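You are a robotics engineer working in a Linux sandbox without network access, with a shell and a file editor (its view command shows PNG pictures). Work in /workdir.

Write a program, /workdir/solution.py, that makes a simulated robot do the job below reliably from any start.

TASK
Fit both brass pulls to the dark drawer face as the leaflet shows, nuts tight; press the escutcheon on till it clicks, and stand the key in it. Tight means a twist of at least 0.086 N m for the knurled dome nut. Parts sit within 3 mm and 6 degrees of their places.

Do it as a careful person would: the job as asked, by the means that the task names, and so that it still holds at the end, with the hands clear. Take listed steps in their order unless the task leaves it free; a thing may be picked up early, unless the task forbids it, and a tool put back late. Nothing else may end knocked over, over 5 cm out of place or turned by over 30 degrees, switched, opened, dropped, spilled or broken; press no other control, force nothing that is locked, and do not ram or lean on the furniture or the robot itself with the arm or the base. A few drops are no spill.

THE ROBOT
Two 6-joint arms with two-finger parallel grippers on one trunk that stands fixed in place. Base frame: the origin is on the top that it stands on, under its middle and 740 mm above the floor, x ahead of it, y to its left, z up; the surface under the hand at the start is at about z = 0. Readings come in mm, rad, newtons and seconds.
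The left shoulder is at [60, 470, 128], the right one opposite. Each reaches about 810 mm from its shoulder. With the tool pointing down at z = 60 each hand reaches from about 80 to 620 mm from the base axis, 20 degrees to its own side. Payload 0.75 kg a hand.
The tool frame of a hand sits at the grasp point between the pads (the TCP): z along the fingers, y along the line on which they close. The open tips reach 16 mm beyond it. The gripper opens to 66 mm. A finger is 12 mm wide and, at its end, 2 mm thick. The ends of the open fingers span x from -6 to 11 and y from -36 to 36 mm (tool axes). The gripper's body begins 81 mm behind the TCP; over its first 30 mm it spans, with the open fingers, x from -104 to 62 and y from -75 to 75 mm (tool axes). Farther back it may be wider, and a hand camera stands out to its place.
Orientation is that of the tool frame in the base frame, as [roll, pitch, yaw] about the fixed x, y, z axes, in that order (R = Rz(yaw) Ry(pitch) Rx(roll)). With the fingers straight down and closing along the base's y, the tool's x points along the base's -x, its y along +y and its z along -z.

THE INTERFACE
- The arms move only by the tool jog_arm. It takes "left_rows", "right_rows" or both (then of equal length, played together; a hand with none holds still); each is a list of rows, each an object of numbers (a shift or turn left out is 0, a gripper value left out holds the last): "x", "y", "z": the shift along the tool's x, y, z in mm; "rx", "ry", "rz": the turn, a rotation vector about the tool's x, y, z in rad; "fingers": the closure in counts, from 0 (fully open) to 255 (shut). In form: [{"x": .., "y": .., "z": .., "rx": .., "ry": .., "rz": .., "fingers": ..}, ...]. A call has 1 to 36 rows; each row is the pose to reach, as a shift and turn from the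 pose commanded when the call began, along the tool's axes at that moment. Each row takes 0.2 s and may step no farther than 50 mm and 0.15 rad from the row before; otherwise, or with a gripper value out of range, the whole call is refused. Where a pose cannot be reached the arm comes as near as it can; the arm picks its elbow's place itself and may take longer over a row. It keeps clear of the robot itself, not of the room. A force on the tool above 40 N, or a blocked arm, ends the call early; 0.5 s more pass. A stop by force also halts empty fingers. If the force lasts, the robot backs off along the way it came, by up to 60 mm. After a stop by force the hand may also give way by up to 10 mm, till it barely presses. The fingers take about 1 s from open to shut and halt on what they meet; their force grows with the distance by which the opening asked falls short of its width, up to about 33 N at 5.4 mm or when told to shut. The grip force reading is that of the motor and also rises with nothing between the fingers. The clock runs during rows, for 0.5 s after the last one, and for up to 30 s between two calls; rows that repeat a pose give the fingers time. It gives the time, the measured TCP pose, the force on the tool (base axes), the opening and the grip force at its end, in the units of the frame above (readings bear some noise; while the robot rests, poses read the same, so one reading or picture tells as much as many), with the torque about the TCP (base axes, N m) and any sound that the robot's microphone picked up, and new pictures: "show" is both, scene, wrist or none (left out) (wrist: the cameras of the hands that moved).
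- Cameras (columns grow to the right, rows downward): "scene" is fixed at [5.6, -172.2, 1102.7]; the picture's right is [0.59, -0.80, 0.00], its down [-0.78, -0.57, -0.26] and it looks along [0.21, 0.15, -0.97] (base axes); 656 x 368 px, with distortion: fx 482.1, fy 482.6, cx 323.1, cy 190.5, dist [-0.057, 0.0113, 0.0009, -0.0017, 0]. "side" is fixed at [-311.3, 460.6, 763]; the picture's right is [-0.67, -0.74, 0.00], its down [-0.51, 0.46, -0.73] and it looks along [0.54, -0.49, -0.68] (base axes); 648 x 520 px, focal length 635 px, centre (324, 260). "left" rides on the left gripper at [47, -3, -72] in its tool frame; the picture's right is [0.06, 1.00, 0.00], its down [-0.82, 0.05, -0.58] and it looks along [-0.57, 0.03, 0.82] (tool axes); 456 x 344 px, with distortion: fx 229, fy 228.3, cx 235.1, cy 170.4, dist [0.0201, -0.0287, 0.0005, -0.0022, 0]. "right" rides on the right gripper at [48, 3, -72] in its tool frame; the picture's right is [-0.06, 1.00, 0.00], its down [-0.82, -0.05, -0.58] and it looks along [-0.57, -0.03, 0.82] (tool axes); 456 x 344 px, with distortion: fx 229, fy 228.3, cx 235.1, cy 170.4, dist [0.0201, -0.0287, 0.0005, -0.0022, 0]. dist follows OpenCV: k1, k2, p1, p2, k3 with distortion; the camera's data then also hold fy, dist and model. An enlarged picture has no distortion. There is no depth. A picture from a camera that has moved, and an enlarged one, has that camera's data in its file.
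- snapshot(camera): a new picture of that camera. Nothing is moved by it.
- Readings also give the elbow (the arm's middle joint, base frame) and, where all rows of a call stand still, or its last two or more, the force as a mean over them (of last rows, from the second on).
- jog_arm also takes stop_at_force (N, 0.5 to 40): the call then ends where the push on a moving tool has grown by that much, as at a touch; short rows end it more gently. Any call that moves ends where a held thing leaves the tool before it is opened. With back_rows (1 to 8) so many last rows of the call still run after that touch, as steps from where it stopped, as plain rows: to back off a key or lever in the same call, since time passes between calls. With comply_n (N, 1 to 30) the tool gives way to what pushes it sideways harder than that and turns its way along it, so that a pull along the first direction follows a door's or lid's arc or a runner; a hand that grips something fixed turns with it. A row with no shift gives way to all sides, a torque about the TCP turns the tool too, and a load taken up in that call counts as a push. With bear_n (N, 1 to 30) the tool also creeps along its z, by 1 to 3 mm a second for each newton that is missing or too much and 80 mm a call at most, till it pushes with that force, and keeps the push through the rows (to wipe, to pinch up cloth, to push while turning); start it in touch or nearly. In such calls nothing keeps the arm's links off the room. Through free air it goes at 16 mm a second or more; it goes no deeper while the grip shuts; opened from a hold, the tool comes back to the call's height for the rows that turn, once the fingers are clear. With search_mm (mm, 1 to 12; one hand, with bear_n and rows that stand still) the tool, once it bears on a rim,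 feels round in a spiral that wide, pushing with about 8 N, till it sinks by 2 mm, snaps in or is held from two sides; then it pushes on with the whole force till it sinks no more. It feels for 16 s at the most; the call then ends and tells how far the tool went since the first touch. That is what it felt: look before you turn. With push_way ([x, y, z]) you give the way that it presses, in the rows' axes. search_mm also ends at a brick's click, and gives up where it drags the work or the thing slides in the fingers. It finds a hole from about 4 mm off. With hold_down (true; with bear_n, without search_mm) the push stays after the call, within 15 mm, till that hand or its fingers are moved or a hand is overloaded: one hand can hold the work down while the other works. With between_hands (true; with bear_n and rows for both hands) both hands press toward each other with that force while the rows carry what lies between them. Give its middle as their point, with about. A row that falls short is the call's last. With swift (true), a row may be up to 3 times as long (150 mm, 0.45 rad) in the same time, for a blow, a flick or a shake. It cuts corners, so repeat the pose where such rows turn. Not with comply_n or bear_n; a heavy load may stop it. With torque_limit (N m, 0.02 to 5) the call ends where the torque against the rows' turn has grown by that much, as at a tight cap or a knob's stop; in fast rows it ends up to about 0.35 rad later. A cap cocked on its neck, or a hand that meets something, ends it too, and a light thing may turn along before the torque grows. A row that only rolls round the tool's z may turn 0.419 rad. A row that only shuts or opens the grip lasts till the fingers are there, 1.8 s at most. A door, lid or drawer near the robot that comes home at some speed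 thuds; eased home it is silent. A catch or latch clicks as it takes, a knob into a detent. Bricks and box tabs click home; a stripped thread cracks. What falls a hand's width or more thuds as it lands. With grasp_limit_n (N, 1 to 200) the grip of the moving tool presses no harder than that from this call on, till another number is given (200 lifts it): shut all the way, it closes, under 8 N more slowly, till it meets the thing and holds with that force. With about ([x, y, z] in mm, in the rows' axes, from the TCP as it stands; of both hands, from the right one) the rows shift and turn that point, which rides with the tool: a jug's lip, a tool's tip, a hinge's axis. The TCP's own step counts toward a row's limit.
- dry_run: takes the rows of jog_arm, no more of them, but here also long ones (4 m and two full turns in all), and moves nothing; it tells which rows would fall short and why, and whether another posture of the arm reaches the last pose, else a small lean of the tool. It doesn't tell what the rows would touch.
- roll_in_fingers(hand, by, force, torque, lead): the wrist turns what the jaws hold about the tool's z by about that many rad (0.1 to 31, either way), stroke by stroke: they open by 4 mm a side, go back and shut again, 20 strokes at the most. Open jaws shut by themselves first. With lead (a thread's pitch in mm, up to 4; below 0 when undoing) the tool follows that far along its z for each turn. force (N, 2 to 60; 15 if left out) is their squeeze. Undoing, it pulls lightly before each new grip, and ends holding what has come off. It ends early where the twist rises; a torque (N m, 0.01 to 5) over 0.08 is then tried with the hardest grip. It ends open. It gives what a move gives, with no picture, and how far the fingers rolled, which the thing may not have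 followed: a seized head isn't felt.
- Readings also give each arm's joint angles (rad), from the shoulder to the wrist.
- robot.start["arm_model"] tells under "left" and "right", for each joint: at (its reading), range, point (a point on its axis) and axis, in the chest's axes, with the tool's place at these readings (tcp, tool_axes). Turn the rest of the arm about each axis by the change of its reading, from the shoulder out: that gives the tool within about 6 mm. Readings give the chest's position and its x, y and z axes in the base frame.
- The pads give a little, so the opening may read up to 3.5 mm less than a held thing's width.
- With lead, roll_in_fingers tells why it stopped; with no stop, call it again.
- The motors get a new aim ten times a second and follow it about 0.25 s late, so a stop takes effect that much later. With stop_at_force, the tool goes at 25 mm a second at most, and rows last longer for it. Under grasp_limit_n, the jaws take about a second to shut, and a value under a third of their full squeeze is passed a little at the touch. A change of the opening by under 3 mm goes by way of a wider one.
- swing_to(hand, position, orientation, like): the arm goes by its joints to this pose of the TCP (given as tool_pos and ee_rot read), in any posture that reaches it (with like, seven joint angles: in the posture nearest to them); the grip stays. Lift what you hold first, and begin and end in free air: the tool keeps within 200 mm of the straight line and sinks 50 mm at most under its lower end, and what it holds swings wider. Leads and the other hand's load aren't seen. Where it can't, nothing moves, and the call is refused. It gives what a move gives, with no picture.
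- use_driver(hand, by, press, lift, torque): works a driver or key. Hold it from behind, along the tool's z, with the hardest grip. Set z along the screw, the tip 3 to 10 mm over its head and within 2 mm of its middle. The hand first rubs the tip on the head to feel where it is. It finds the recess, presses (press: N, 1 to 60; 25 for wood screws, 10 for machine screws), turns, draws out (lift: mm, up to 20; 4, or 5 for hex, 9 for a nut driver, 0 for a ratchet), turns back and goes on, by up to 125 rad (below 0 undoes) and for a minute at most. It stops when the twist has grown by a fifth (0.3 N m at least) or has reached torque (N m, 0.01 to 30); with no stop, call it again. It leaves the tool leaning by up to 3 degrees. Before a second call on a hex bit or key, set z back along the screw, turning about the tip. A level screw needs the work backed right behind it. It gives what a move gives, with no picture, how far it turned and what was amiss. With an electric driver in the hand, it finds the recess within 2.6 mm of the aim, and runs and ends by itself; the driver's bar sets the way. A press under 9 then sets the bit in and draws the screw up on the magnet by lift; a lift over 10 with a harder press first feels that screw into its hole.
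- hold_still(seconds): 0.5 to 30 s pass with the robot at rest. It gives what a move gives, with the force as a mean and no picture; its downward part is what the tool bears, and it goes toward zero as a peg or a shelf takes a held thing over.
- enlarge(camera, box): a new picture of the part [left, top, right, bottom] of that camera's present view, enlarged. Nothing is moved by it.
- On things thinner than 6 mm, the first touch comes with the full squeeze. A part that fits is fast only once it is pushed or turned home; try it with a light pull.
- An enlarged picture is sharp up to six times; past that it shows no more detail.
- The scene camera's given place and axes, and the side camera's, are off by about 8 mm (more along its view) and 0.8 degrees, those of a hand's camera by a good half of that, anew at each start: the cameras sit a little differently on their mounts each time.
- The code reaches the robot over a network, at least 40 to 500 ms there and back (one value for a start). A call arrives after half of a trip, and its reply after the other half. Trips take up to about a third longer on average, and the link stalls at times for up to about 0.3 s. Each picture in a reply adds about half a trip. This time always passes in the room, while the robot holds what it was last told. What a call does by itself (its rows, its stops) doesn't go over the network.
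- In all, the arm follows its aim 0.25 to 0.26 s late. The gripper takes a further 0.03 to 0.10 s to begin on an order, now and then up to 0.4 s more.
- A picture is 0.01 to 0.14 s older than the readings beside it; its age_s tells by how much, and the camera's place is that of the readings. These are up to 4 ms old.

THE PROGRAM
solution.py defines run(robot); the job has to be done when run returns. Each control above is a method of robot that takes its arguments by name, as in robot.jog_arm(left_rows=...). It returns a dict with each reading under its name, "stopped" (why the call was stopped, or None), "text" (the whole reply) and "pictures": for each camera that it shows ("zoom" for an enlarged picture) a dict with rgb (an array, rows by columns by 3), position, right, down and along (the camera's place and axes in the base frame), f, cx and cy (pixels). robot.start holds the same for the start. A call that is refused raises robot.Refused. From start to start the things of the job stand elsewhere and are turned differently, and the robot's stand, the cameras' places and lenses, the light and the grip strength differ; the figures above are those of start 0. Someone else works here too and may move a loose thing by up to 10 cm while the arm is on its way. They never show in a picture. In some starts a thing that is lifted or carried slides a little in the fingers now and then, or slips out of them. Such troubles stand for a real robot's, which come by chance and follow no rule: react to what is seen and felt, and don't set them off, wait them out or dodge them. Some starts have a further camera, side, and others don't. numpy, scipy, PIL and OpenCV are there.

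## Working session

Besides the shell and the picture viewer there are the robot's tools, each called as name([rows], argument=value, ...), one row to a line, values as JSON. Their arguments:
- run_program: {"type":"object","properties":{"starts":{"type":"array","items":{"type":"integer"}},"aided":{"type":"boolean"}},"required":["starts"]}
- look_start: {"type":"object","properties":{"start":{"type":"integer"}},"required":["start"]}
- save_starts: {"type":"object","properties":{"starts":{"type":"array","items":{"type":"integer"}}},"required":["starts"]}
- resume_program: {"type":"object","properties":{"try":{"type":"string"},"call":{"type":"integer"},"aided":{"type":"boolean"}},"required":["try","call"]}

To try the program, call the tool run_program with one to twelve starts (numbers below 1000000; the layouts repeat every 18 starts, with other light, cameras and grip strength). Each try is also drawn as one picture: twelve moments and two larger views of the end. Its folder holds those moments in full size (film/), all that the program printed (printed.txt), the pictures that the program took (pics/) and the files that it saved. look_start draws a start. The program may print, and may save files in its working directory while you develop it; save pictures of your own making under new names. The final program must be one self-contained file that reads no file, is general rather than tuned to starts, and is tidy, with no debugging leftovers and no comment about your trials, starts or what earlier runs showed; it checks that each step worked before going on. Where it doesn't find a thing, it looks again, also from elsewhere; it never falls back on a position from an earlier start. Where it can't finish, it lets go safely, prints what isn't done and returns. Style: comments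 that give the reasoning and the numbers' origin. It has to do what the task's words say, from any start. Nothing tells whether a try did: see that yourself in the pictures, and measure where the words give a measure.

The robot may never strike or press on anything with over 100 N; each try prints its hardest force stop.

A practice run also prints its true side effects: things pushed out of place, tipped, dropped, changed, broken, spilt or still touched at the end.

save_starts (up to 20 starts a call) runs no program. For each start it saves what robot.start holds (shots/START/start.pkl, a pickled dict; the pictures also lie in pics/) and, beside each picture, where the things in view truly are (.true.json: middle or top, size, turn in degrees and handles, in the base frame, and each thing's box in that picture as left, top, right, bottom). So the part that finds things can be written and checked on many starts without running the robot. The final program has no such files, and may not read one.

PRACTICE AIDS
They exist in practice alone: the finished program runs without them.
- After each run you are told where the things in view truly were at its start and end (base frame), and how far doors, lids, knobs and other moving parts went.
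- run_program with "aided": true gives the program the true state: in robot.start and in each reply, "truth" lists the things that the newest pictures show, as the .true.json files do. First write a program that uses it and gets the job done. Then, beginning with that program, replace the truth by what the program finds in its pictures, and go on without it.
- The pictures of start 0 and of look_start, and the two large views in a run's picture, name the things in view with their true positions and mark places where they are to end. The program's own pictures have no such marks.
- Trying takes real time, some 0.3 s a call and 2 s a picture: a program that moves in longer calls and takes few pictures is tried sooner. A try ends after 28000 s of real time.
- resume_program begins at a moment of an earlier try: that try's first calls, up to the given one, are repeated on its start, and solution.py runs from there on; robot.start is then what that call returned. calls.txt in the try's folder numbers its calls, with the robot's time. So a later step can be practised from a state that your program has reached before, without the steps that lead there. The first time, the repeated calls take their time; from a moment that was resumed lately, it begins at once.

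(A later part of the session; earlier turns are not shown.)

run_program(starts=[107,108,109,110,111,113,114,115,121,123,124])

```text
start 107: the program ran to its end; ended at 1727 s after 1006 calls; force stops 0; side effects: none; picture: runs/030_start107/film.png
truly, at the start (base frame, mm): brass backplate middle [222.0, 335.0, 22.0], turned -90.0 degrees; brass bail middle [317.0, 170.0, 17.0], turned -62.0 degrees; brass backplate middle [321.0, 324.0, 21.0], turned -80.0 degrees; brass bail middle [138.0, 53.0, 3.0], turned -44.0 degrees; brass pivot collar middle [257.0, -332.0, 15.0], turned 179.0 degrees; brass pivot collar middle [206.0, -309.0, 15.0], turned -16.0 degrees; brass pivot collar middle [389.0, -316.0, 6.0], turned -136.0 degrees; brass pivot collar middle [361.0, -156.0, 6.0], turned -169.0 degrees; steel drawer key middle [313.0, -406.0, 41.0], turned -90.0 degrees; knurled dome nut middle [365.0, -230.0, 7.0], turned 83.0 degrees; knurled dome nut middle [210.0, -356.0, 16.0], turned -33.0 degrees; knurled dome nut middle [138.0, -90.0, 7.0], turned 163.0 degrees; knurled dome nut middle [132.0, -193.0, 7.0], turned 146.0 degrees; brass escutcheon middle [312.0, -318.0, 20.0], turned -78.0 degrees; brasses leaflet middle [510.0, -20.0, 133.0], turned -92.0 degrees; magnifying glass middle [580.0, -510.0, 9.0], turned -115.0 degrees
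truly, at the end (base frame, mm): brass backplate middle [271.0, 55.0, 39.0], turned -90.0 degrees; brass bail middle [249.0, 55.0, 40.0], turned -89.0 degrees; brass backplate middle [270.0, -156.0, 39.0], turned -90.0 degrees; brass bail middle [248.0, -156.0, 40.0], turned -90.0 degrees; brass pivot collar middle [269.0, -193.0, 44.0], turned -152.0 degrees; brass pivot collar middle [269.0, 17.0, 44.0], turned -3.0 degrees; brass pivot collar middle [269.0, -117.0, 44.0], turned -54.0 degrees; brass pivot collar middle [269.0, 93.0, 44.0], turned 49.0 degrees; steel drawer key middle [277.0, -49.0, 48.0], turned -90.0 degrees; knurled dome nut middle [269.0, -117.0, 58.0], turned 166.0 degrees; knurled dome nut middle [269.0, -193.0, 58.0], turned 78.0 degrees; knurled dome nut middle [269.0, 93.0, 58.0], turned 144.0 degrees; knurled dome nut middle [269.0, 17.0, 58.0], turned -94.0 degrees; brass escutcheon middle [278.0, -50.0, 37.0], turned -91.0 degrees; work gloves middle [548.0, 399.0, 13.0], turned -70.0 degrees; magnifying glass middle [580.0, -510.0, 9.0], turned -115.0 degrees
Trying again, as the backplate sticks above its seat.

start 108: the program ran to its end; ended at 1859 s after 1133 calls; force stops 0; side effects: none; picture: runs/030_start108/film.png
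truly, at the start (base frame, mm): brass backplate middle [264.0, 273.0, 22.0], turned -91.0 degrees; brass bail middle [182.0, 193.0, 3.0], turned 118.0 degrees; brass backplate middle [344.0, 230.0, 22.0], turned -106.0 degrees; brass bail middle [193.0, 348.0, 3.0], turned 79.0 degrees; brass pivot collar middle [232.0, -111.0, 6.0], turned 123.0 degrees; brass pivot collar middle [338.0, -319.0, 15.0], turned -172.0 degrees; brass pivot collar middle [433.0, -373.0, 6.0], turned 175.0 degrees; brass pivot collar middle [321.0, -469.0, 15.0], turned -122.0 degrees; steel drawer key middle [363.0, -456.0, 41.0], turned -90.0 degrees; knurled dome nut middle [379.0, -87.0, 7.0], turned -153.0 degrees; knurled dome nut middle [181.0, -108.0, 7.0], turned -96.0 degrees; knurled dome nut middle [119.0, -166.0, 7.0], turned 129.0 degrees; knurled dome nut middle [197.0, -527.0, 7.0], turned -42.0 degrees; brass escutcheon middle [289.0, -384.0, 10.0], turned -112.0 degrees; brasses leaflet middle [553.0, -115.0, 133.0], turned -87.0 degrees
truly, at the end (base frame, mm): brass backplate middle [322.0, 5.0, 39.0], turned -90.0 degrees; brass bail middle [298.0, -206.0, 40.0], turned -90.0 degrees; brass backplate middle [320.0, -206.0, 39.0], turned -90.0 degrees; brass bail middle [300.0, 5.0, 40.0], turned -89.0 degrees; brass pivot collar middle [319.0, 44.0, 44.0], turned 98.0 degrees; brass pivot collar middle [319.0, -33.0, 44.0], turned 168.0 degrees; brass pivot collar middle [319.0, -168.0, 44.0], turned 115.0 degrees; brass pivot collar middle [319.0, -244.0, 44.0], turned 62.0 degrees; steel drawer key middle [326.0, -100.0, 48.0], turned -91.0 degrees; knurled dome nut middle [319.0, 43.0, 58.0], turned 170.0 degrees; knurled dome nut middle [319.0, -33.0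, 58.0], turned -113.0 degrees; knurled dome nut middle [319.0, -167.0, 58.0], turned -168.0 degrees; knurled dome nut middle [319.0, -243.0, 58.0], turned 150.0 degrees; brass escutcheon middle [328.0, -100.0, 37.0], turned -91.0 degrees; work gloves middle [598.0, 349.0, 13.0], turned -70.0 degrees; magnifying glass middle [630.0, -560.0, 9.0], turned -115.0 degrees
Trying again, as the left arm stopped: stopped in row 4 (left hand): the held thing left the tool; the commanded pose is now the measured one.
Trying again, as the fingers land on something beside the bail.
Trying again, as the fingers land on something beside the bail.
Trying again, as the fingers land on something beside the bail.

start 109: the program ran to its end; ended at 1847 s after 1080 calls; force stops 0; side effects: none; picture: runs/030_start109/film.png
truly, at the start (base frame, mm): brass backplate middle [277.0, 423.0, 22.0], turned -89.0 degrees; brass bail middle [369.0, 302.0, 11.0], turned 160.0 degrees; brass backplate middle [371.0, 422.0, 22.0], turned -94.0 degrees; brass bail middle [183.0, 288.0, 3.0], turned -179.0 degrees; brass pivot collar middle [408.0, 133.0, 6.0], turned 157.0 degrees; brass pivot collar middle [139.0, 42.0, 6.0], turned 154.0 degrees; brass pivot collar middle [72.0, -275.0, 6.0], turned -138.0 degrees; brass pivot collar middle [434.0, -300.0, 6.0], turned -156.0 degrees; steel drawer key middle [363.0, -256.0, 41.0], turned -90.0 degrees; knurled dome nut middle [207.0, 132.0, 7.0], turned -111.0 degrees; knurled dome nut middle [336.0, -221.0, 16.0], turned 121.0 degrees; knurled dome nut middle [242.0, 160.0, 7.0], turned 17.0 degrees; knurled dome nut middle [277.0, -242.0, 16.0], turned 47.0 degrees; brass escutcheon middle [356.0, -161.0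, 20.0], turned -96.0 degrees; brasses leaflet middle [569.0, 110.0, 133.0], turned -93.0 degrees
truly, at the end (base frame, mm): brass backplate middle [321.0, -5.0, 39.0], turned -90.0 degrees; brass bail middle [299.0, 204.0, 40.0], turned -89.0 degrees; brass backplate middle [321.0, 206.0, 39.0], turned -90.0 degrees; brass bail middle [299.0, -5.0, 40.0], turned -90.0 degrees; brass pivot collar middle [319.0, 167.0, 44.0], turned -104.0 degrees; brass pivot collar middle [319.0, 243.0, 44.0], turned -154.0 degrees; brass pivot collar middle [319.0, 33.0, 44.0], turned 109.0 degrees; brass pivot collar middle [319.0, -44.0, 44.0], turned -100.0 degrees; steel drawer key middle [327.0, 100.0, 48.0], turned -90.0 degrees; knurled dome nut middle [319.0, 243.0, 58.0], turned 38.0 degrees; knurled dome nut middle [319.0, 33.0, 58.0], turned 130.0 degrees; knurled dome nut middle [319.0, 167.0, 58.0], turned 107.0 degrees; knurled dome nut middle [319.0, -43.0, 58.0], turned -148.0 degrees; brass escutcheon middle [329.0, 100.0, 37.0], turned -90.0 degrees; work gloves middle [598.0, 549.0, 13.0], turned -70.0 degrees; magnifying glass middle [630.0, -360.0, 9.0], turned -115.0 degrees
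Trying again, as the left arm stopped: stopped in row 2 (left hand): the held thing left the tool; the commanded pose is now the measured one.
Trying again, as the collar is not where it was seen.
Trying again, as the left arm stopped: stopped in row 6 (left hand): the held thing left the tool; the commanded pose is now the measured one.

start 110: the program ran to its end; ended at 1975 s after 1085 calls; force stops 0; side effects: none; picture: runs/030_start110/film.png
truly, at the start (base frame, mm): brass backplate middle [233.0, 416.0, 22.0], turned -80.0 degrees; brass bail middle [125.0, 94.0, 3.0], turned 9.0 degrees; brass backplate middle [307.0, 435.0, 22.0], turned -90.0 degrees; brass bail middle [347.0, 310.0, 12.0], turned 52.0 degrees; brass pivot collar middle [419.0, -211.0, 6.0], turned 101.0 degrees; brass pivot collar middle [335.0, -129.0, 6.0], turned 9.0 degrees; brass pivot collar middle [75.0, -294.0, 6.0], turned -102.0 degrees; brass pivot collar middle [130.0, -46.0, 6.0], turned -76.0 degrees; steel drawer key middle [313.0, -306.0, 41.0], turned -90.0 degrees; knurled dome nut middle [126.0, -175.0, 7.0], turned 151.0 degrees; knurled dome nut middle [248.0, -196.0, 16.0], turned -83.0 degrees; knurled dome nut middle [335.0, -389.0, 7.0], turned -23.0 degrees; knurled dome nut middle [193.0, 45.0, 7.0], turned 168.0 degrees; brass escutcheon middle [311.0, -214.0, 20.0], turned -87.0 degrees; brasses leaflet middle [473.0, 32.0, 133.0], turned -86.0 degrees; work gloves middle [548.0, 499.0, 13.0], turned -70.0 degrees
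truly, at the end (base frame, mm): brass backplate middle [272.0, -55.0, 39.0], turned -90.0 degrees; brass bail middle [249.0, -55.0, 40.0], turned -90.0 degrees; brass backplate middle [271.0, 155.0, 39.0], turned -90.0 degrees; brass bail middle [249.0, 155.0, 40.0], turned -90.0 degrees; brass pivot collar middle [269.0, 117.0, 44.0], turned 171.0 degrees; brass pivot collar middle [269.0, -94.0, 44.0], turned -80.0 degrees; brass pivot collar middle [269.0, -17.0, 44.0], turned -95.0 degrees; brass pivot collar middle [269.0, 193.0, 44.0], turned -77.0 degrees; steel drawer key middle [276.0, 51.0, 48.0], turned -91.0 degrees; knurled dome nut middle [269.0, -17.0, 58.0], turned -102.0 degrees; knurled dome nut middle [269.0, -93.0, 58.0], turned 20.0 degrees; knurled dome nut middle [269.0, 193.0, 58.0], turned -40.0 degrees; knurled dome nut middle [269.0, 117.0, 58.0], turned -142.0 degrees; brass escutcheon middle [278.0, 50.0, 37.0], turned -91.0 degrees; work gloves middle [548.0, 499.0, 13.0], turned -70.0 degrees; magnifying glass middle [580.0, -410.0, 9.0], turned -115.0 degrees
Trying again, as the collar does not go on.

start 111: the program ran to its end; ended at 1891 s after 1082 calls; force stops 0; side effects: none; picture: runs/030_start111/film.png
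truly, at the start (base frame, mm): brass backplate middle [285.0, 384.0, 21.0], turned -94.0 degrees; brass bail middle [172.0, 221.0, 3.0], turned -171.0 degrees; brass backplate middle [357.0, 385.0, 22.0], turned -90.0 degrees; brass bail middle [437.0, 331.0, 9.0], turned 83.0 degrees; brass pivot collar middle [293.0, -256.0, 15.0], turned 135.0 degrees; brass pivot collar middle [176.0, -355.0, 6.0], turned -133.0 degrees; brass pivot collar middle [209.0, -219.0, 8.0], turned -97.0 degrees; brass pivot collar middle [204.0, -381.0, 8.0], turned 94.0 degrees; steel drawer key middle [363.0, -356.0, 41.0], turned -90.0 degrees; knurled dome nut middle [491.0, -426.0, 7.0], turned -85.0 degrees; knurled dome nut middle [396.0, -41.0, 7.0], turned 86.0 degrees; knurled dome nut middle [117.0, -53.0, 7.0], turned -169.0 degrees; knurled dome nut middle [195.0, -170.0, 7.0], turned 71.0 degrees; brass escutcheon middle [364.0, -283.0, 19.0], turned -83.0 degrees; brasses leaflet middle [556.0, -53.0, 133.0], turned -91.0 degrees
truly, at the end (base frame, mm): brass backplate middle [321.0, -105.0, 39.0], turned -90.0 degrees; brass bail middle [299.0, -105.0, 40.0], turned -90.0 degrees; brass backplate middle [322.0, 104.0, 39.0], turned -90.0 degrees; brass bail middle [300.0, 105.0, 40.0], turned -89.0 degrees; brass pivot collar middle [319.0, 68.0, 44.0], turned 178.0 degrees; brass pivot collar middle [319.0, -144.0, 44.0], turned -106.0 degrees; brass pivot collar middle [319.0, 143.0, 44.0], turned 106.0 degrees; brass pivot collar middle [319.0, -67.0, 44.0], turned -145.0 degrees; steel drawer key middle [326.0, 0.0, 48.0], turned -91.0 degrees; knurled dome nut middle [319.0, -143.0, 58.0], turned 122.0 degrees; knurled dome nut middle [319.0, 143.0,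 58.0], turned 126.0 degrees; knurled dome nut middle [319.0, 67.0, 58.0], turned 10.0 degrees; knurled dome nut middle [319.0, -67.0, 58.0], turned -149.0 degrees; brass escutcheon middle [329.0, 0.0, 37.0], turned -90.0 degrees; work gloves middle [598.0, 449.0, 13.0], turned -70.0 degrees; magnifying glass middle [630.0, -460.0, 9.0], turned -115.0 degrees
Trying again, as the bail is not where it was seen.
Trying again, as the bail has shifted in the fingers.

start 113: the program ran to its end; ended at 2287 s after 1316 calls; force stops 0; side effects: none; picture: runs/030_start113/film.png
truly, at the start (base frame, mm): brass backplate middle [222.0, 371.0, 22.0], turned -99.0 degrees; brass bail middle [147.0, 175.0, 3.0], turned -165.0 degrees; brass backplate middle [326.0, 370.0, 19.0], turned -84.0 degrees; brass bail middle [330.0, 234.0, 17.0], turned -78.0 degrees; brass pivot collar middle [213.0, -253.0, 15.0], turned -92.0 degrees; brass pivot collar middle [195.0, -476.0, 6.0], turned -75.0 degrees; brass pivot collar middle [236.0, -357.0, 15.0], turned -12.0 degrees; brass pivot collar middle [341.0, -97.0, 6.0], turned 13.0 degrees; steel drawer key middle [313.0, -356.0, 41.0], turned -90.0 degrees; knurled dome nut middle [334.0, -53.0, 7.0], turned 119.0 degrees; knurled dome nut middle [192.0, -20.0, 7.0], turned -122.0 degrees; knurled dome nut middle [348.0, -190.0, 7.0], turned -30.0 degrees; knurled dome nut middle [147.0, -196.0, 7.0], turned 162.0 degrees; brass escutcheon middle [311.0, -252.0, 20.0], turned -80.0 degrees; brasses leaflet middle [496.0, -2.0, 133.0], turned -96.0 degrees
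truly, at the end (base frame, mm): brass backplate middle [271.0, -106.0, 39.0], turned -90.0 degrees; brass bail middle [250.0, -106.0, 40.0], turned -90.0 degrees; brass backplate middle [271.0, 104.0, 39.0], turned -90.0 degrees; brass bail middle [249.0, 105.0, 40.0], turned -89.0 degrees; brass pivot collar middle [269.0, 67.0, 44.0], turned -176.0 degrees; brass pivot collar middle [269.0, -67.0, 44.0], turned -161.0 degrees; brass pivot collar middle [269.0, -144.0, 44.0], turned 15.0 degrees; steel drawer key middle [276.0, 0.0, 48.0], turned -91.0 degrees; knurled dome nut middle [269.0, 67.0, 58.0], turned 174.0 degrees; knurled dome nut middle [269.0, 143.0, 58.0], turned 92.0 degrees; knurled dome nut middle [269.0, -67.0, 58.0], turned 75.0 degrees; knurled dome nut middle [269.0, -143.0, 58.0], turned -65.0 degrees; brass escutcheon middle [278.0, 0.0, 37.0], turned -91.0 degrees; work gloves middle [548.0, 449.0, 13.0], turned -70.0 degrees; magnifying glass middle [580.0, -460.0, 9.0], turned -115.0 degrees
Trying again, as the right arm stopped: stopped in row 12 (right hand): the held thing left the tool; the commanded pose is now the measured one.
Trying again, as the right arm stopped: stopped in row 9 (right hand): the held thing left the tool; the commanded pose is now the measured one.
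Trying again, as the right arm stopped: stopped in row 6 (right hand): the held thing left the tool; the commanded pose is now the measured one.
Trying again, as the backplate has slipped in the fingers.

start 114: the program ran to its end; ended at 2123 s after 1184 calls; force stops 0; side effects: none; picture: runs/030_start114/film.png
truly, at the start (base frame, mm): brass backplate middle [275.0, 436.0, 22.0], turned -95.0 degrees; brass bail middle [361.0, 308.0, 22.0], turned 23.0 degrees; brass backplate middle [357.0, 435.0, 22.0], turned -90.0 degrees; brass bail middle [188.0, 298.0, 3.0], turned -104.0 degrees; brass pivot collar middle [163.0, -267.0, 6.0], turned 21.0 degrees; brass pivot collar middle [479.0, -243.0, 6.0], turned -33.0 degrees; brass pivot collar middle [208.0, -98.0, 6.0], turned -67.0 degrees; brass pivot collar middle [435.0, -323.0, 6.0], turned 17.0 degrees; steel drawer key middle [363.0, -306.0, 41.0], turned -90.0 degrees; knurled dome nut middle [258.0, -216.0, 16.0], turned -56.0 degrees; knurled dome nut middle [122.0, -146.0, 7.0], turned -180.0 degrees; knurled dome nut middle [195.0, -210.0, 7.0], turned -2.0 degrees; knurled dome nut middle [208.0, -171.0, 7.0], turned -100.0 degrees; brass escutcheon middle [309.0, -231.0, 10.0], turned -71.0 degrees; brasses leaflet middle [504.0, 27.0, 133.0], turned -91.0 degrees
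truly, at the end (base frame, mm): brass backplate middle [320.0, -54.0, 39.0], turned -90.0 degrees; brass bail middle [300.0, 154.0, 40.0], turned -90.0 degrees; brass backplate middle [321.0, 155.0, 39.0], turned -90.0 degrees; brass bail middle [299.0, -56.0, 40.0], turned -90.0 degrees; brass pivot collar middle [319.0, -18.0, 44.0], turned 21.0 degrees; brass pivot collar middle [319.0, 116.0, 44.0], turned 80.0 degrees; brass pivot collar middle [319.0, 193.0, 44.0], turned -82.0 degrees; brass pivot collar middle [319.0, -93.0, 44.0], turned 76.0 degrees; steel drawer key middle [363.0, -306.0, 41.0], turned -90.0 degrees; knurled dome nut middle [319.0, -93.0, 58.0], turned 70.0 degrees; knurled dome nut middle [319.0, 193.0, 58.0], turned -75.0 degrees; knurled dome nut middle [319.0, -17.0, 58.0], turned -6.0 degrees; knurled dome nut middle [319.0, 117.0, 58.0], turned -131.0 degrees; brass escutcheon middle [329.0, 50.0, 37.0], turned 90.0 degrees; work gloves middle [598.0, 499.0, 13.0], turned -70.0 degrees; magnifying glass middle [630.0, -410.0, 9.0], turned -115.0 degrees
Trying again, as the left arm stopped: stopped in row 4 (left hand): the held thing left the tool; the commanded pose is now the measured one.
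Trying again, as the escutcheon has slipped in the fingers.
Trying again, as the left arm stopped: stopped in row 1 (left hand): the held thing left the tool; the commanded pose is now the measured one.
Trying again, as the left arm stopped: stopped in row 20 (left hand): the held thing left the tool; the commanded pose is now the measured one.
Giving up, as the same step has failed too often.
Not done: key, 1 of 1.
Not done: the escutcheon has not clicked.

start 115: the program ran to its end; ended at 2217 s after 1231 calls; force stops 0; side effects: none; picture: runs/030_start115/film.png
truly, at the start (base frame, mm): brass backplate middle [272.0, 285.0, 22.0], turned -90.0 degrees; brass bail middle [168.0, 32.0, 3.0], turned 64.0 degrees; brass backplate middle [369.0, 271.0, 21.0], turned -85.0 degrees; brass bail middle [190.0, 286.0, 7.0], turned -6.0 degrees; brass pivot collar middle [391.0, -99.0, 6.0], turned 159.0 degrees; brass pivot collar middle [213.0, -170.0, 6.0], turned -93.0 degrees; brass pivot collar middle [294.0, -368.0, 15.0], turned -99.0 degrees; brass pivot collar middle [315.0, -428.0, 15.0], turned 178.0 degrees; steel drawer key middle [363.0, -456.0, 41.0], turned -90.0 degrees; knurled dome nut middle [37.0, -330.0, 7.0], turned 2.0 degrees; knurled dome nut middle [195.0, -277.0, 7.0], turned -77.0 degrees; knurled dome nut middle [541.0, -407.0, 7.0], turned 40.0 degrees; knurled dome nut middle [475.0, -457.0, 7.0], turned 104.0 degrees; brass escutcheon middle [362.0, -350.0, 20.0], turned -95.0 degrees; work gloves middle [598.0, 349.0, 13.0], turned -70.0 degrees; brasses leaflet middle [563.0, -97.0, 133.0], turned -83.0 degrees
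truly, at the end (base frame, mm): brass backplate middle [321.0, 4.0, 39.0], turned -89.0 degrees; brass bail middle [172.0, 9.0, 3.0], turned -62.0 degrees; brass backplate middle [321.0, -206.0, 39.0], turned -90.0 degrees; brass bail middle [297.0, 3.0, 41.0], turned -89.0 degrees; brass pivot collar middle [391.0, -99.0, 6.0], turned 159.0 degrees; brass pivot collar middle [213.0, -170.0, 6.0], turned -93.0 degrees; brass pivot collar middle [294.0, -368.0, 15.0], turned -99.0 degrees; brass pivot collar middle [315.0, -428.0, 15.0], turned 178.0 degrees; steel drawer key middle [363.0, -456.0, 41.0], turned -90.0 degrees; knurled dome nut middle [37.0, -330.0, 7.0], turned 2.0 degrees; knurled dome nut middle [195.0, -277.0, 7.0], turned -77.0 degrees; knurled dome nut middle [541.0, -407.0, 7.0], turned 40.0 degrees; knurled dome nut middle [475.0, -457.0, 7.0], turned 104.0 degrees; brass escutcheon middle [362.0, -350.0, 20.0], turned -95.0 degrees; work gloves middle [598.0, 349.0, 13.0], turned -70.0 degrees; magnifying glass middle [630.0, -560.0, 9.0], turned -115.0 degrees
Trying again, as the bail is not where it was seen.
Trying again, as the bail is not on its seat.
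Trying again, as the bail sticks above its seat.
Trying again, as the bail sticks above its seat.
Trying again, as the bail sticks above its seat.
Trying again, as the bail sticks above its seat.
Trying again, as the bail sticks above its seat.
Trying again, as the bail sticks above its seat.
Trying again, as the bail sticks above its seat.
Trying again, as the bail sticks above its seat.
Trying again, as the bail sticks above its seat.
Trying again, as the bail sticks above its seat.
Trying again, as the bail sticks above its seat.
Trying again, as the bail sticks above its seat.
Trying again, as the bail sticks above its seat.
Trying again, as the bail sticks above its seat.
Trying again, as the bail sticks above its seat.
Trying again, as the bail sticks above its seat.
Trying again, as the bail sticks above its seat.
Trying again, as the bail sticks above its seat.
Trying again, as the bail sticks above its seat.
Trying again, as the bail sticks above its seat.
Trying again, as the bail sticks above its seat.
Trying again, as the bail sticks above its seat.
Trying again, as the bail sticks above its seat.
Trying again, as the bail sticks above its seat.
Trying again, as the bail sticks above its seat.
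Trying again, as the bail sticks above its seat.
Trying again, as the bail sticks above its seat.
Giving up, as the same step has failed too often.
Not done: bail, 2 of 2.
Not done: collar, 4 of 4.
Not done: nut, 4 of 4.
Not done: escutcheon, 1 of 1.
Not done: key, 1 of 1.
Not done: the escutcheon has not clicked.

start 121: the program ran to its end; ended at 2028 s after 1278 calls; force stops 0; side effects: none; picture: runs/030_start121/film.png
truly, at the start (base frame, mm): brass backplate middle [286.0, 371.0, 21.0], turned -92.0 degrees; brass bail middle [370.0, 244.0, 12.0], turned 131.0 degrees; brass backplate middle [379.0, 371.0, 19.0], turned -89.0 degrees; brass bail middle [198.0, 389.0, 3.0], turned -90.0 degrees; brass pivot collar middle [427.0, -16.0, 6.0], turned -89.0 degrees; brass pivot collar middle [432.0, -64.0, 6.0], turned 130.0 degrees; brass pivot collar middle [212.0, -221.0, 8.0], turned 90.0 degrees; brass pivot collar middle [137.0, -180.0, 6.0], turned 55.0 degrees; steel drawer key middle [363.0, -356.0, 41.0], turned -90.0 degrees; knurled dome nut middle [189.0, -280.0, 7.0], turned -83.0 degrees; knurled dome nut middle [274.0, -380.0, 16.0], turned 0.0 degrees; knurled dome nut middle [101.0, -334.0, 7.0], turned -173.0 degrees; knurled dome nut middle [228.0, -37.0, 7.0], turned 68.0 degrees; brass escutcheon middle [304.0, -319.0, 10.0], turned -82.0 degrees; brasses leaflet middle [583.0, -89.0, 133.0], turned -85.0 degrees
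truly, at the end (base frame, mm): brass backplate middle [321.0, -106.0, 39.0], turned -90.0 degrees; brass bail middle [299.0, -105.0, 40.0], turned -90.0 degrees; brass backplate middle [322.0, 105.0, 39.0], turned -90.0 degrees; brass bail middle [299.0, 105.0, 40.0], turned -90.0 degrees; brass pivot collar middle [320.0, 143.0, 44.0], turned -29.0 degrees; brass pivot collar middle [319.0, 67.0, 44.0], turned -142.0 degrees; brass pivot collar middle [319.0, -67.0, 44.0], turned -12.0 degrees; brass pivot collar middle [319.0, -143.0, 44.0], turned 45.0 degrees; steel drawer key middle [326.0, 0.0, 48.0], turned -90.0 degrees; knurled dome nut middle [319.0, -67.0, 58.0], turned 30.0 degrees; knurled dome nut middle [319.0, -143.0, 58.0], turned -159.0 degrees; knurled dome nut middle [319.0, 67.0, 58.0], turned 137.0 degrees; knurled dome nut middle [319.0, 143.0, 58.0], turned -169.0 degrees; brass escutcheon middle [328.0, 0.0, 37.0], turned -90.0 degrees; work gloves middle [598.0, 449.0, 13.0], turned -70.0 degrees; magnifying glass middle [630.0, -460.0, 9.0], turned -115.0 degrees
Trying again, as the left arm stopped: stopped in row 4 (left hand): the held thing left the tool; the commanded pose is now the measured one.
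Trying again, as the left arm stopped: stopped in row 22 (left hand): the held thing left the tool; the commanded pose is now the measured one.
Trying again, as the fingers shut to 10.4 mm, which is not a bail.
Trying again, as the key has slipped in the fingers.
Trying again, as the right arm stopped: stopped in row 1 (right hand): the held thing left the tool; the commanded pose is now the measured one.

start 123: the program ran to its end; ended at 2108 s after 1103 calls; force stops 0; side effects: none; picture: runs/030_start123/film.png
truly, at the start (base frame, mm): brass backplate middle [272.0, 435.0, 22.0], turned -90.0 degrees; brass bail middle [166.0, 53.0, 3.0], turned -26.0 degrees; brass backplate middle [349.0, 412.0, 22.0], turned -81.0 degrees; brass bail middle [183.0, 306.0, 3.0], turned 20.0 degrees; brass pivot collar middle [241.0, -24.0, 6.0], turned -160.0 degrees; brass pivot collar middle [457.0, -231.0, 6.0], turned -180.0 degrees; brass pivot collar middle [431.0, -277.0, 6.0], turned 114.0 degrees; brass pivot collar middle [150.0, -130.0, 6.0], turned 59.0 degrees; steel drawer key middle [363.0, -306.0, 41.0], turned -90.0 degrees; knurled dome nut middle [391.0, 126.0, 7.0], turned -16.0 degrees; knurled dome nut middle [322.0, -399.0, 7.0], turned -151.0 degrees; knurled dome nut middle [296.0, -140.0, 7.0], turned -173.0 degrees; knurled dome nut middle [228.0, -92.0, 7.0], turned -1.0 degrees; brass escutcheon middle [279.0, -231.0, 14.0], turned -120.0 degrees; brasses leaflet middle [549.0, 42.0, 133.0], turned -100.0 degrees; work gloves middle [598.0, 499.0, 13.0], turned -70.0 degrees
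truly, at the end (base frame, mm): brass backplate middle [321.0, 155.0, 39.0], turned -90.0 degrees; brass bail middle [299.0, -55.0, 40.0], turned -90.0 degrees; brass backplate middle [321.0, -55.0, 39.0], turned -90.0 degrees; brass bail middle [299.0, 155.0, 40.0], turned -90.0 degrees; brass pivot collar middle [319.0, 193.0, 44.0], turned 154.0 degrees; brass pivot collar middle [319.0, -18.0, 44.0], turned -100.0 degrees; brass pivot collar middle [319.0, -94.0, 44.0], turned 167.0 degrees; brass pivot collar middle [319.0, 116.0, 44.0], turned -169.0 degrees; steel drawer key middle [326.0, 50.0, 48.0], turned -91.0 degrees; knurled dome nut middle [319.0, 117.0, 58.0], turned -132.0 degrees; knurled dome nut middle [319.0, -93.0, 58.0], turned 34.0 degrees; knurled dome nut middle [319.0, -17.0, 58.0], turned 163.0 degrees; knurled dome nut middle [319.0, 193.0, 58.0], turned -120.0 degrees; brass escutcheon middle [329.0, 50.0, 37.0], turned -91.0 degrees; work gloves middle [598.0, 499.0, 13.0], turned -70.0 degrees; magnifying glass middle [630.0, -410.0, 9.0], turned -115.0 degrees
Trying again, as the fingers shut to 0.1 mm, which is not a escutcheon.
Trying again, as the left arm stopped: stopped in row 6 (left hand): the held thing left the tool; the commanded pose is now the measured one.
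Trying again, as the escutcheon is not on its seat.

start 124: the program ran to its end; ended at 1830 s after 1176 calls; force stops 0; side effects: none; picture: runs/030_start124/film.png
truly, at the start (base frame, mm): brass backplate middle [222.0, 485.0, 22.0], turned -90.0 degrees; brass bail middle [354.0, 346.0, 16.0], turned -155.0 degrees; brass backplate middle [321.0, 482.0, 21.0], turned -97.0 degrees; brass bail middle [137.0, 310.0, 3.0], turned 100.0 degrees; brass pivot collar middle [313.0, -377.0, 6.0], turned -100.0 degrees; brass pivot collar middle [148.0, 58.0, 6.0], turned 179.0 degrees; brass pivot collar middle [271.0, -331.0, 6.0], turned 68.0 degrees; brass pivot collar middle [112.0, -206.0, 6.0], turned -139.0 degrees; steel drawer key middle [313.0, -256.0, 41.0], turned -90.0 degrees; knurled dome nut middle [93.0, 64.0, 7.0], turned 149.0 degrees; knurled dome nut middle [167.0, 16.0, 7.0], turned 44.0 degrees; knurled dome nut middle [143.0, -158.0, 7.0], turned -7.0 degrees; knurled dome nut middle [389.0, -27.0, 7.0], turned 69.0 degrees; brass escutcheon middle [247.0, -168.0, 10.0], turned -75.0 degrees; brasses leaflet middle [532.0, 151.0, 133.0], turned -89.0 degrees; work gloves middle [548.0, 549.0, 13.0], turned -70.0 degrees
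truly, at the end (base frame, mm): brass backplate middle [271.0, 204.0, 39.0], turned -90.0 degrees; brass bail middle [249.0, 205.0, 40.0], turned -89.0 degrees; brass backplate middle [271.0, -6.0, 39.0], turned -90.0 degrees; brass bail middle [248.0, -6.0, 40.0], turned -90.0 degrees; brass pivot collar middle [269.0, -44.0, 44.0], turned -65.0 degrees; brass pivot collar middle [269.0, 243.0, 44.0], turned -139.0 degrees; brass pivot collar middle [269.0, 167.0, 44.0], turned 10.0 degrees; brass pivot collar middle [269.0, 33.0, 44.0], turned -137.0 degrees; steel drawer key middle [276.0, 100.0, 48.0], turned -91.0 degrees; knurled dome nut middle [269.0, 33.0, 58.0], turned -139.0 degrees; knurled dome nut middle [269.0, 243.0, 58.0], turned -145.0 degrees; knurled dome nut middle [269.0, -43.0, 58.0], turned 132.0 degrees; knurled dome nut middle [269.0, 167.0, 58.0], turned -134.0 degrees; brass escutcheon middle [279.0, 100.0, 37.0], turned -90.0 degrees; work gloves middle [548.0, 549.0, 13.0], turned -70.0 degrees; magnifying glass middle [580.0, -360.0, 9.0], turned -115.0 degrees
Trying again, as the fingers land on something beside the bail.
Trying again, as the bail is not where it was seen.
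```

```bash
cd /workdir; ls runs/030_start114 runs/030_start114/film; ls runs/030_start114/pics | wc -l; ls runs/030_start114/pics | tail -40; tail -3 runs/030_start114/calls.txt | cut -c1-300; cat runs/030_start114/printed.txt
```

```text
runs/030_start114:
calls.txt
film
film.png
pics
printed.txt
solution.py

runs/030_start114/film:
00_0s.png
01_52s.png
02_110s.png
03_186s.png
04_299s.png
05_467s.png
06_755s.png
07_931s.png
08_1146s.png
09_1412s.png
10_1737s.png
11_2123s.png
432
508_zoom.json
508_zoom.png
510_right.json
510_right.png
511_zoom.json
511_zoom.png
513_zoom.json
513_zoom.png
517_zoom.json
517_zoom.png
534_zoom.json
534_zoom.png
543_zoom.json
543_zoom.png
564_zoom.json
564_zoom.png
573_zoom.json
573_zoom.png
667_zoom.json
667_zoom.png
679_zoom.json
679_zoom.png
780_zoom.json
780_zoom.png
796_left.json
796_left.png
797_zoom.json
797_zoom.png
799_zoom.json
799_zoom.png
803_zoom.json
803_zoom.png
810_zoom.json
810_zoom.png
902_zoom.json
902_zoom.png
919_zoom.json
919_zoom.png
927_zoom.json
927_zoom.png
1182 2117.8 s swing_to
1183 2118.7 s swing_to
1184 2122.7 s jog_arm
Trying again, as the left arm stopped: stopped in row 4 (left hand): the held thing left the tool; the commanded pose is now the measured one.
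Trying again, as the escutcheon has slipped in the fingers.
Trying again, as the left arm stopped: stopped in row 1 (left hand): the held thing left the tool; the commanded pose is now the measured one.
Trying again, as the left arm stopped: stopped in row 20 (left hand): the held thing left the tool; the commanded pose is now the measured one.
Giving up, as the same step has failed too often.
Not done: key, 1 of 1.
Not done: the escutcheon has not clicked.
```

View /workdir/runs/030_start114/film.png

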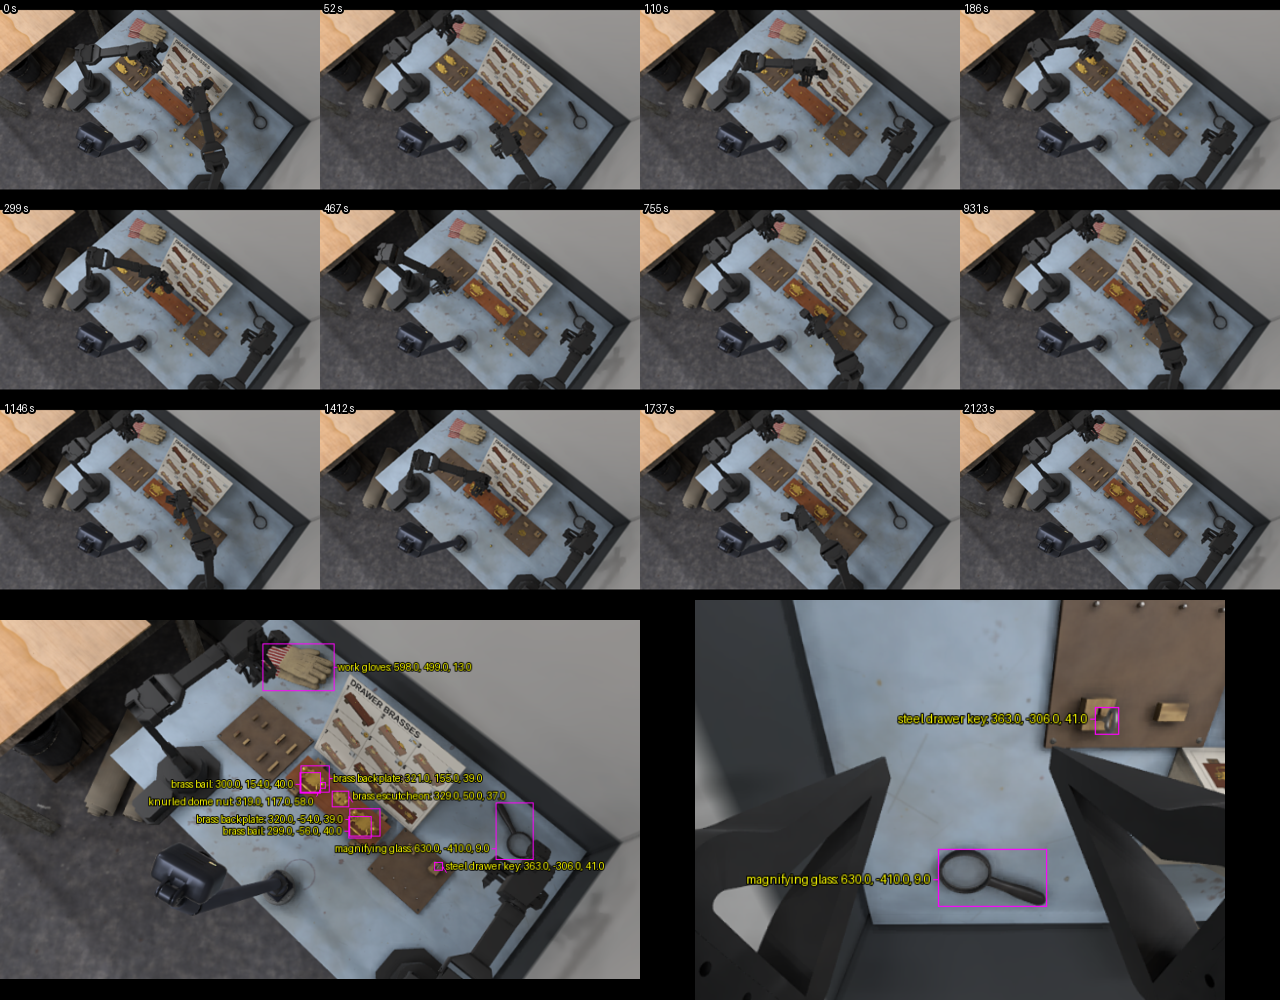

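```bash
cd /workdir && ls runs/030_start114/pics/*.png | sed 's/.*\///' | sort -n | awk -F_ '$1>900' | tr '\n' ' '; cat mont.py
```

```text
902_zoom.png 919_zoom.png 927_zoom.png 1012_zoom.png 1030_zoom.png 1042_left.png 1044_left.png 1046_left.png 1048_left.png 1050_left.png 1052_left.png 1054_left.png 1056_left.png 1060_right.png 1062_right.png 1064_right.png 1066_right.png 1068_right.png 1070_right.png 1072_right.png 1074_right.png 1076_right.png 1077_zoom.png 1079_zoom.png 1082_right.png 1083_zoom.png 1085_zoom.png 1090_zoom.png 1104_zoom.png 1118_left.png 1120_left.png 1122_left.png 1124_left.png 1126_left.png 1128_left.png 1130_left.png 1132_left.png 1136_right.png 1139_right.png 1141_right.png 1143_right.png 1145_right.png 1147_right.png 1149_right.png 1151_right.png 1154_left.png 1157_right.png 1158_zoom.png 1160_zoom.png 1163_left.png 1164_zoom.png 1166_zoom.png 1170_zoom.png 1185_zoom.png 1191_zoom.png 1206_zoom.png import sys, cv2, numpy as np
# usage: mont.py out cols scale files...
out=sys.argv[1]; cols=int(sys.argv[2]); sc=float(sys.argv[3])
ims=[]
for f in sys.argv[4:]:
    im=cv2.imread(f)
    if im is None: continue
    im=cv2.resize(im,None,fx=sc,fy=sc,interpolation=cv2.INTER_AREA if sc<1 else cv2.INTER_CUBIC)
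    cv2.putText(im,f.split('/')[-1][:-4],(3,12),0,0.45,(0,255,0),1)
    ims.append(im)
h=max(i.shape[0] for i in ims); w=max(i.shape[1] for i in ims)
rows=(len(ims)+cols-1)//cols
g=np.zeros((rows*h,cols*w,3),np.uint8)
for k,i in enumerate(ims):
    g[(k//cols)*h:(k//cols)*h+i.shape[0],(k%cols)*w:(k%cols)*w+i.shape[1]]=i
cv2.imwrite(out,g)
```

```bash
cd /workdir && ls runs/030_start115/pics/*.png | sed 's/.*\///' | sort -n | awk -F_ '$1>150' | tr '\n' ' ' | cut -c1-2500; cat dev/harness.py; sed -n 80,200p dev/job.py
```

```text
154_zoom.png 169_zoom.png 172_left.png 173_zoom.png 175_zoom.png 180_zoom.png 199_zoom.png 207_zoom.png 220_zoom.png 227_zoom.png 232_left.png 234_left.png 235_zoom.png 237_zoom.png 255_zoom.png 278_zoom.png 288_zoom.png 302_zoom.png 308_left.png 310_left.png 312_left.png 315_left.png 317_left.png 319_left.png 321_left.png 323_left.png 327_right.png 329_right.png 332_right.png 334_right.png 336_right.png 338_right.png 340_right.png 342_right.png 344_right.png 345_zoom.png 347_zoom.png 350_right.png 351_zoom.png 353_zoom.png 356_left.png 357_zoom.png 359_zoom.png 363_zoom.png 371_zoom.png 393_right.png 394_zoom.png 396_zoom.png 402_zoom.png 411_zoom.png 431_left.png 432_zoom.png 434_zoom.png 439_zoom.png 446_zoom.png 465_left.png 466_zoom.png 468_zoom.png 472_zoom.png 480_zoom.png 501_left.png 502_zoom.png 504_zoom.png 508_zoom.png 517_zoom.png 537_left.png 538_zoom.png 540_zoom.png 544_zoom.png 552_zoom.png 570_left.png 571_zoom.png 573_zoom.png 577_zoom.png 586_zoom.png 607_left.png 608_zoom.png 610_zoom.png 614_zoom.png 623_zoom.png 639_left.png 640_zoom.png 642_zoom.png 646_zoom.png 658_zoom.png 674_right.png 675_zoom.png 677_zoom.png 683_zoom.png 691_zoom.png 714_left.png 715_zoom.png 717_zoom.png 721_zoom.png 732_zoom.png 752_right.png 753_zoom.png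 755_zoom.png 760_zoom.png 770_zoom.png 789_left.png 790_zoom.png 792_zoom.png 796_zoom.png 805_zoom.png 824_left.png 825_zoom.png 827_zoom.png 831_zoom.png 840_zoom.png 857_right.png 858_zoom.png 860_zoom.png 865_zoom.png 873_zoom.png 888_left.png 889_zoom.png 891_zoom.png 895_zoom.png 903_zoom.png 921_left.png 922_zoom.png 924_zoom.png 928_zoom.png 939_zoom.png 957_right.png 958_zoom.png 960_zoom.png 966_zoom.png 974_zoom.png 993_left.png 994_zoom.png 996_zoom.png 1000_zoom.png 1007_zoom.png 1026_right.png 1027_zoom.png 1029_zoom.png 1035_zoom.png 1044_zoom.png 1060_right.png 1061_zoom.png 1063_zoom.png 1068_zoom.png 1078_zoom.png 1096_left.png 1097_zoom.png 1099_zoom.png 1103_zoom.png 1110_zoom.png 1127_left.png 1128_zoom.png 1130_zoom.png 1134_zoom.png 1146_zoom.png 1166_left.png 1167_zoom.png 1169_zoom.png 1173_zoom.png 1182_zoom.png 1204_left.png 1205_zoom.png 1207_zoom.png 1211_zoom.png 1221_zoom.png 1240_left.png 1241_zoom.png 1243_zoom.png 1247_zoom.png 1254_zoom.png 1270_left.png 1271_zoom.png 1273_zoom.png 1277_zoom.png 1284_zoom.png 


# ======== development only ========
import pickle, time, traceback, sys, base64, zlib
np.set_printoptions(precision=2, suppress=True, linewidth=170)
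class Rec:
    """Records every reply; pictures go in as PNG."""
    def __init__(s, robot):
        s._r = robot; s.start = robot.start; s.Refused = robot.Refused; s._f = open('rec.pkl', 'wb'); s.n = 0; s.t = 0; s.k = 0
        s._put('start', {}, robot.start)
    def _put(s, name, kw, r):
        r = dict(r)
        if r.get('pictures'):
            r['pictures'] = {k: dict(p, rgb=cv2.imencode('.png', p['rgb'], [cv2.IMWRITE_PNG_COMPRESSION, 1])[1]) for k, p in r['pictures'].items()}
        s.t = r.get('time_s', s.t)
        if s._f.tell() > 35e6: s.k += 1; s._f = open('rec%d.pkl' % s.k, 'wb')
        pickle.dump((name, kw, r), s._f); s._f.flush()
    def __getattr__(s, name):
        def call(**kw):
            r = s.last = getattr(s._r, name)(**kw); s.n += 1; s._put(name, kw, r); return r
        return call
REC = [None]; _LOG = []; _DATA = []
def log(*a):
    if not _LOG: _LOG.append(open('log.txt', 'w'))
    print('[%d %.0f]' % (REC[0].n, REC[0].t), *a, file=_LOG[0], flush=True)
def keep(tag, **kw):
    if not _DATA: _DATA.append(open('data.pkl', 'wb'))
    pickle.dump(dict(kw, tag=tag, n=REC[0].n), _DATA[0]); _DATA[0].flush()
_follow = Arm.follow
def _follow_logged(s, path, rest=2, learn=False):
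    kw = dict(rest=rest, learn=learn)
    q0 = s.q; learned = s.learned.copy()
    try: _follow(s, path, **kw)
    finally: keep('follow', arm=s.name, q0=q0, path=np.array(path), aim=s.aim, q=s.q, learned=learned, kw=kw, F=s.reply[s.name + '_contact_force'], T=s.reply[s.name + '_torque'])
Arm.follow = _follow_logged
    wrap_(Bench,'learn',lambda r,b:(log('face',P3(b.face),'cpu %.0f'%time.process_time()),keep('state',**state(b)),keep_room(b)))
RESUME=None; ONLY={}; MOST=40
_run=run
def run(robot):
    robot=REC[0]=Rec(robot); install()
    try:
        if RESUME:
            b=restore(*[base64.b64decode(x) for x in RESUME]); keep('state',**state(b)); keep_room(b); log('resumed')
            resumed(b)
        else:
            for pos,kinds in ONLY.items():
                if np.allclose(robot.start['left_tool_pos'],pos,atol=.3):
                    for k in list(SEATS):
                        v=SEATS.pop(k)
                        if k.name[:3] in kinds: SEATS[k]=v
            _run(robot)
    except Exception: log(traceback.format_exc()); print(traceback.format_exc()[-120:])
    log('END cpu %.0f'%time.process_time())
def resumed(b):
    try:
        if b.carried or b.begun: b.free_hands()
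        for kind,seats in b.seats.items():
            if seats: b.persist(partial(b.advance,kind),lambda:not seats,12+6*len(seats))
    except Trouble as t: print('Giving up',t)
    b.withdraw()
```

```bash
cd /workdir && P=runs/030_start114/pics; python mont.py v/o.png 4 0.75 $P/1012_zoom.png $P/1030_zoom.png $P/1076_right.png $P/1077_zoom.png $P/1079_zoom.png $P/1083_zoom.png $P/1085_zoom.png $P/1090_zoom.png $P/1104_zoom.png $P/1158_zoom.png $P/1160_zoom.png $P/1164_zoom.png $P/1166_zoom.png $P/1170_zoom.png $P/1185_zoom.png $P/1206_zoom.png; P=runs/030_start115/pics; python mont.py v/o2.png 4 0.75 $P/235_zoom.png $P/255_zoom.png $P/278_zoom.png $P/288_zoom.png $P/302_zoom.png $P/312_left.png $P/344_right.png $P/345_zoom.png $P/351_zoom.png $P/357_zoom.png $P/363_zoom.png $P/371_zoom.png
```

```text
(no output)
```

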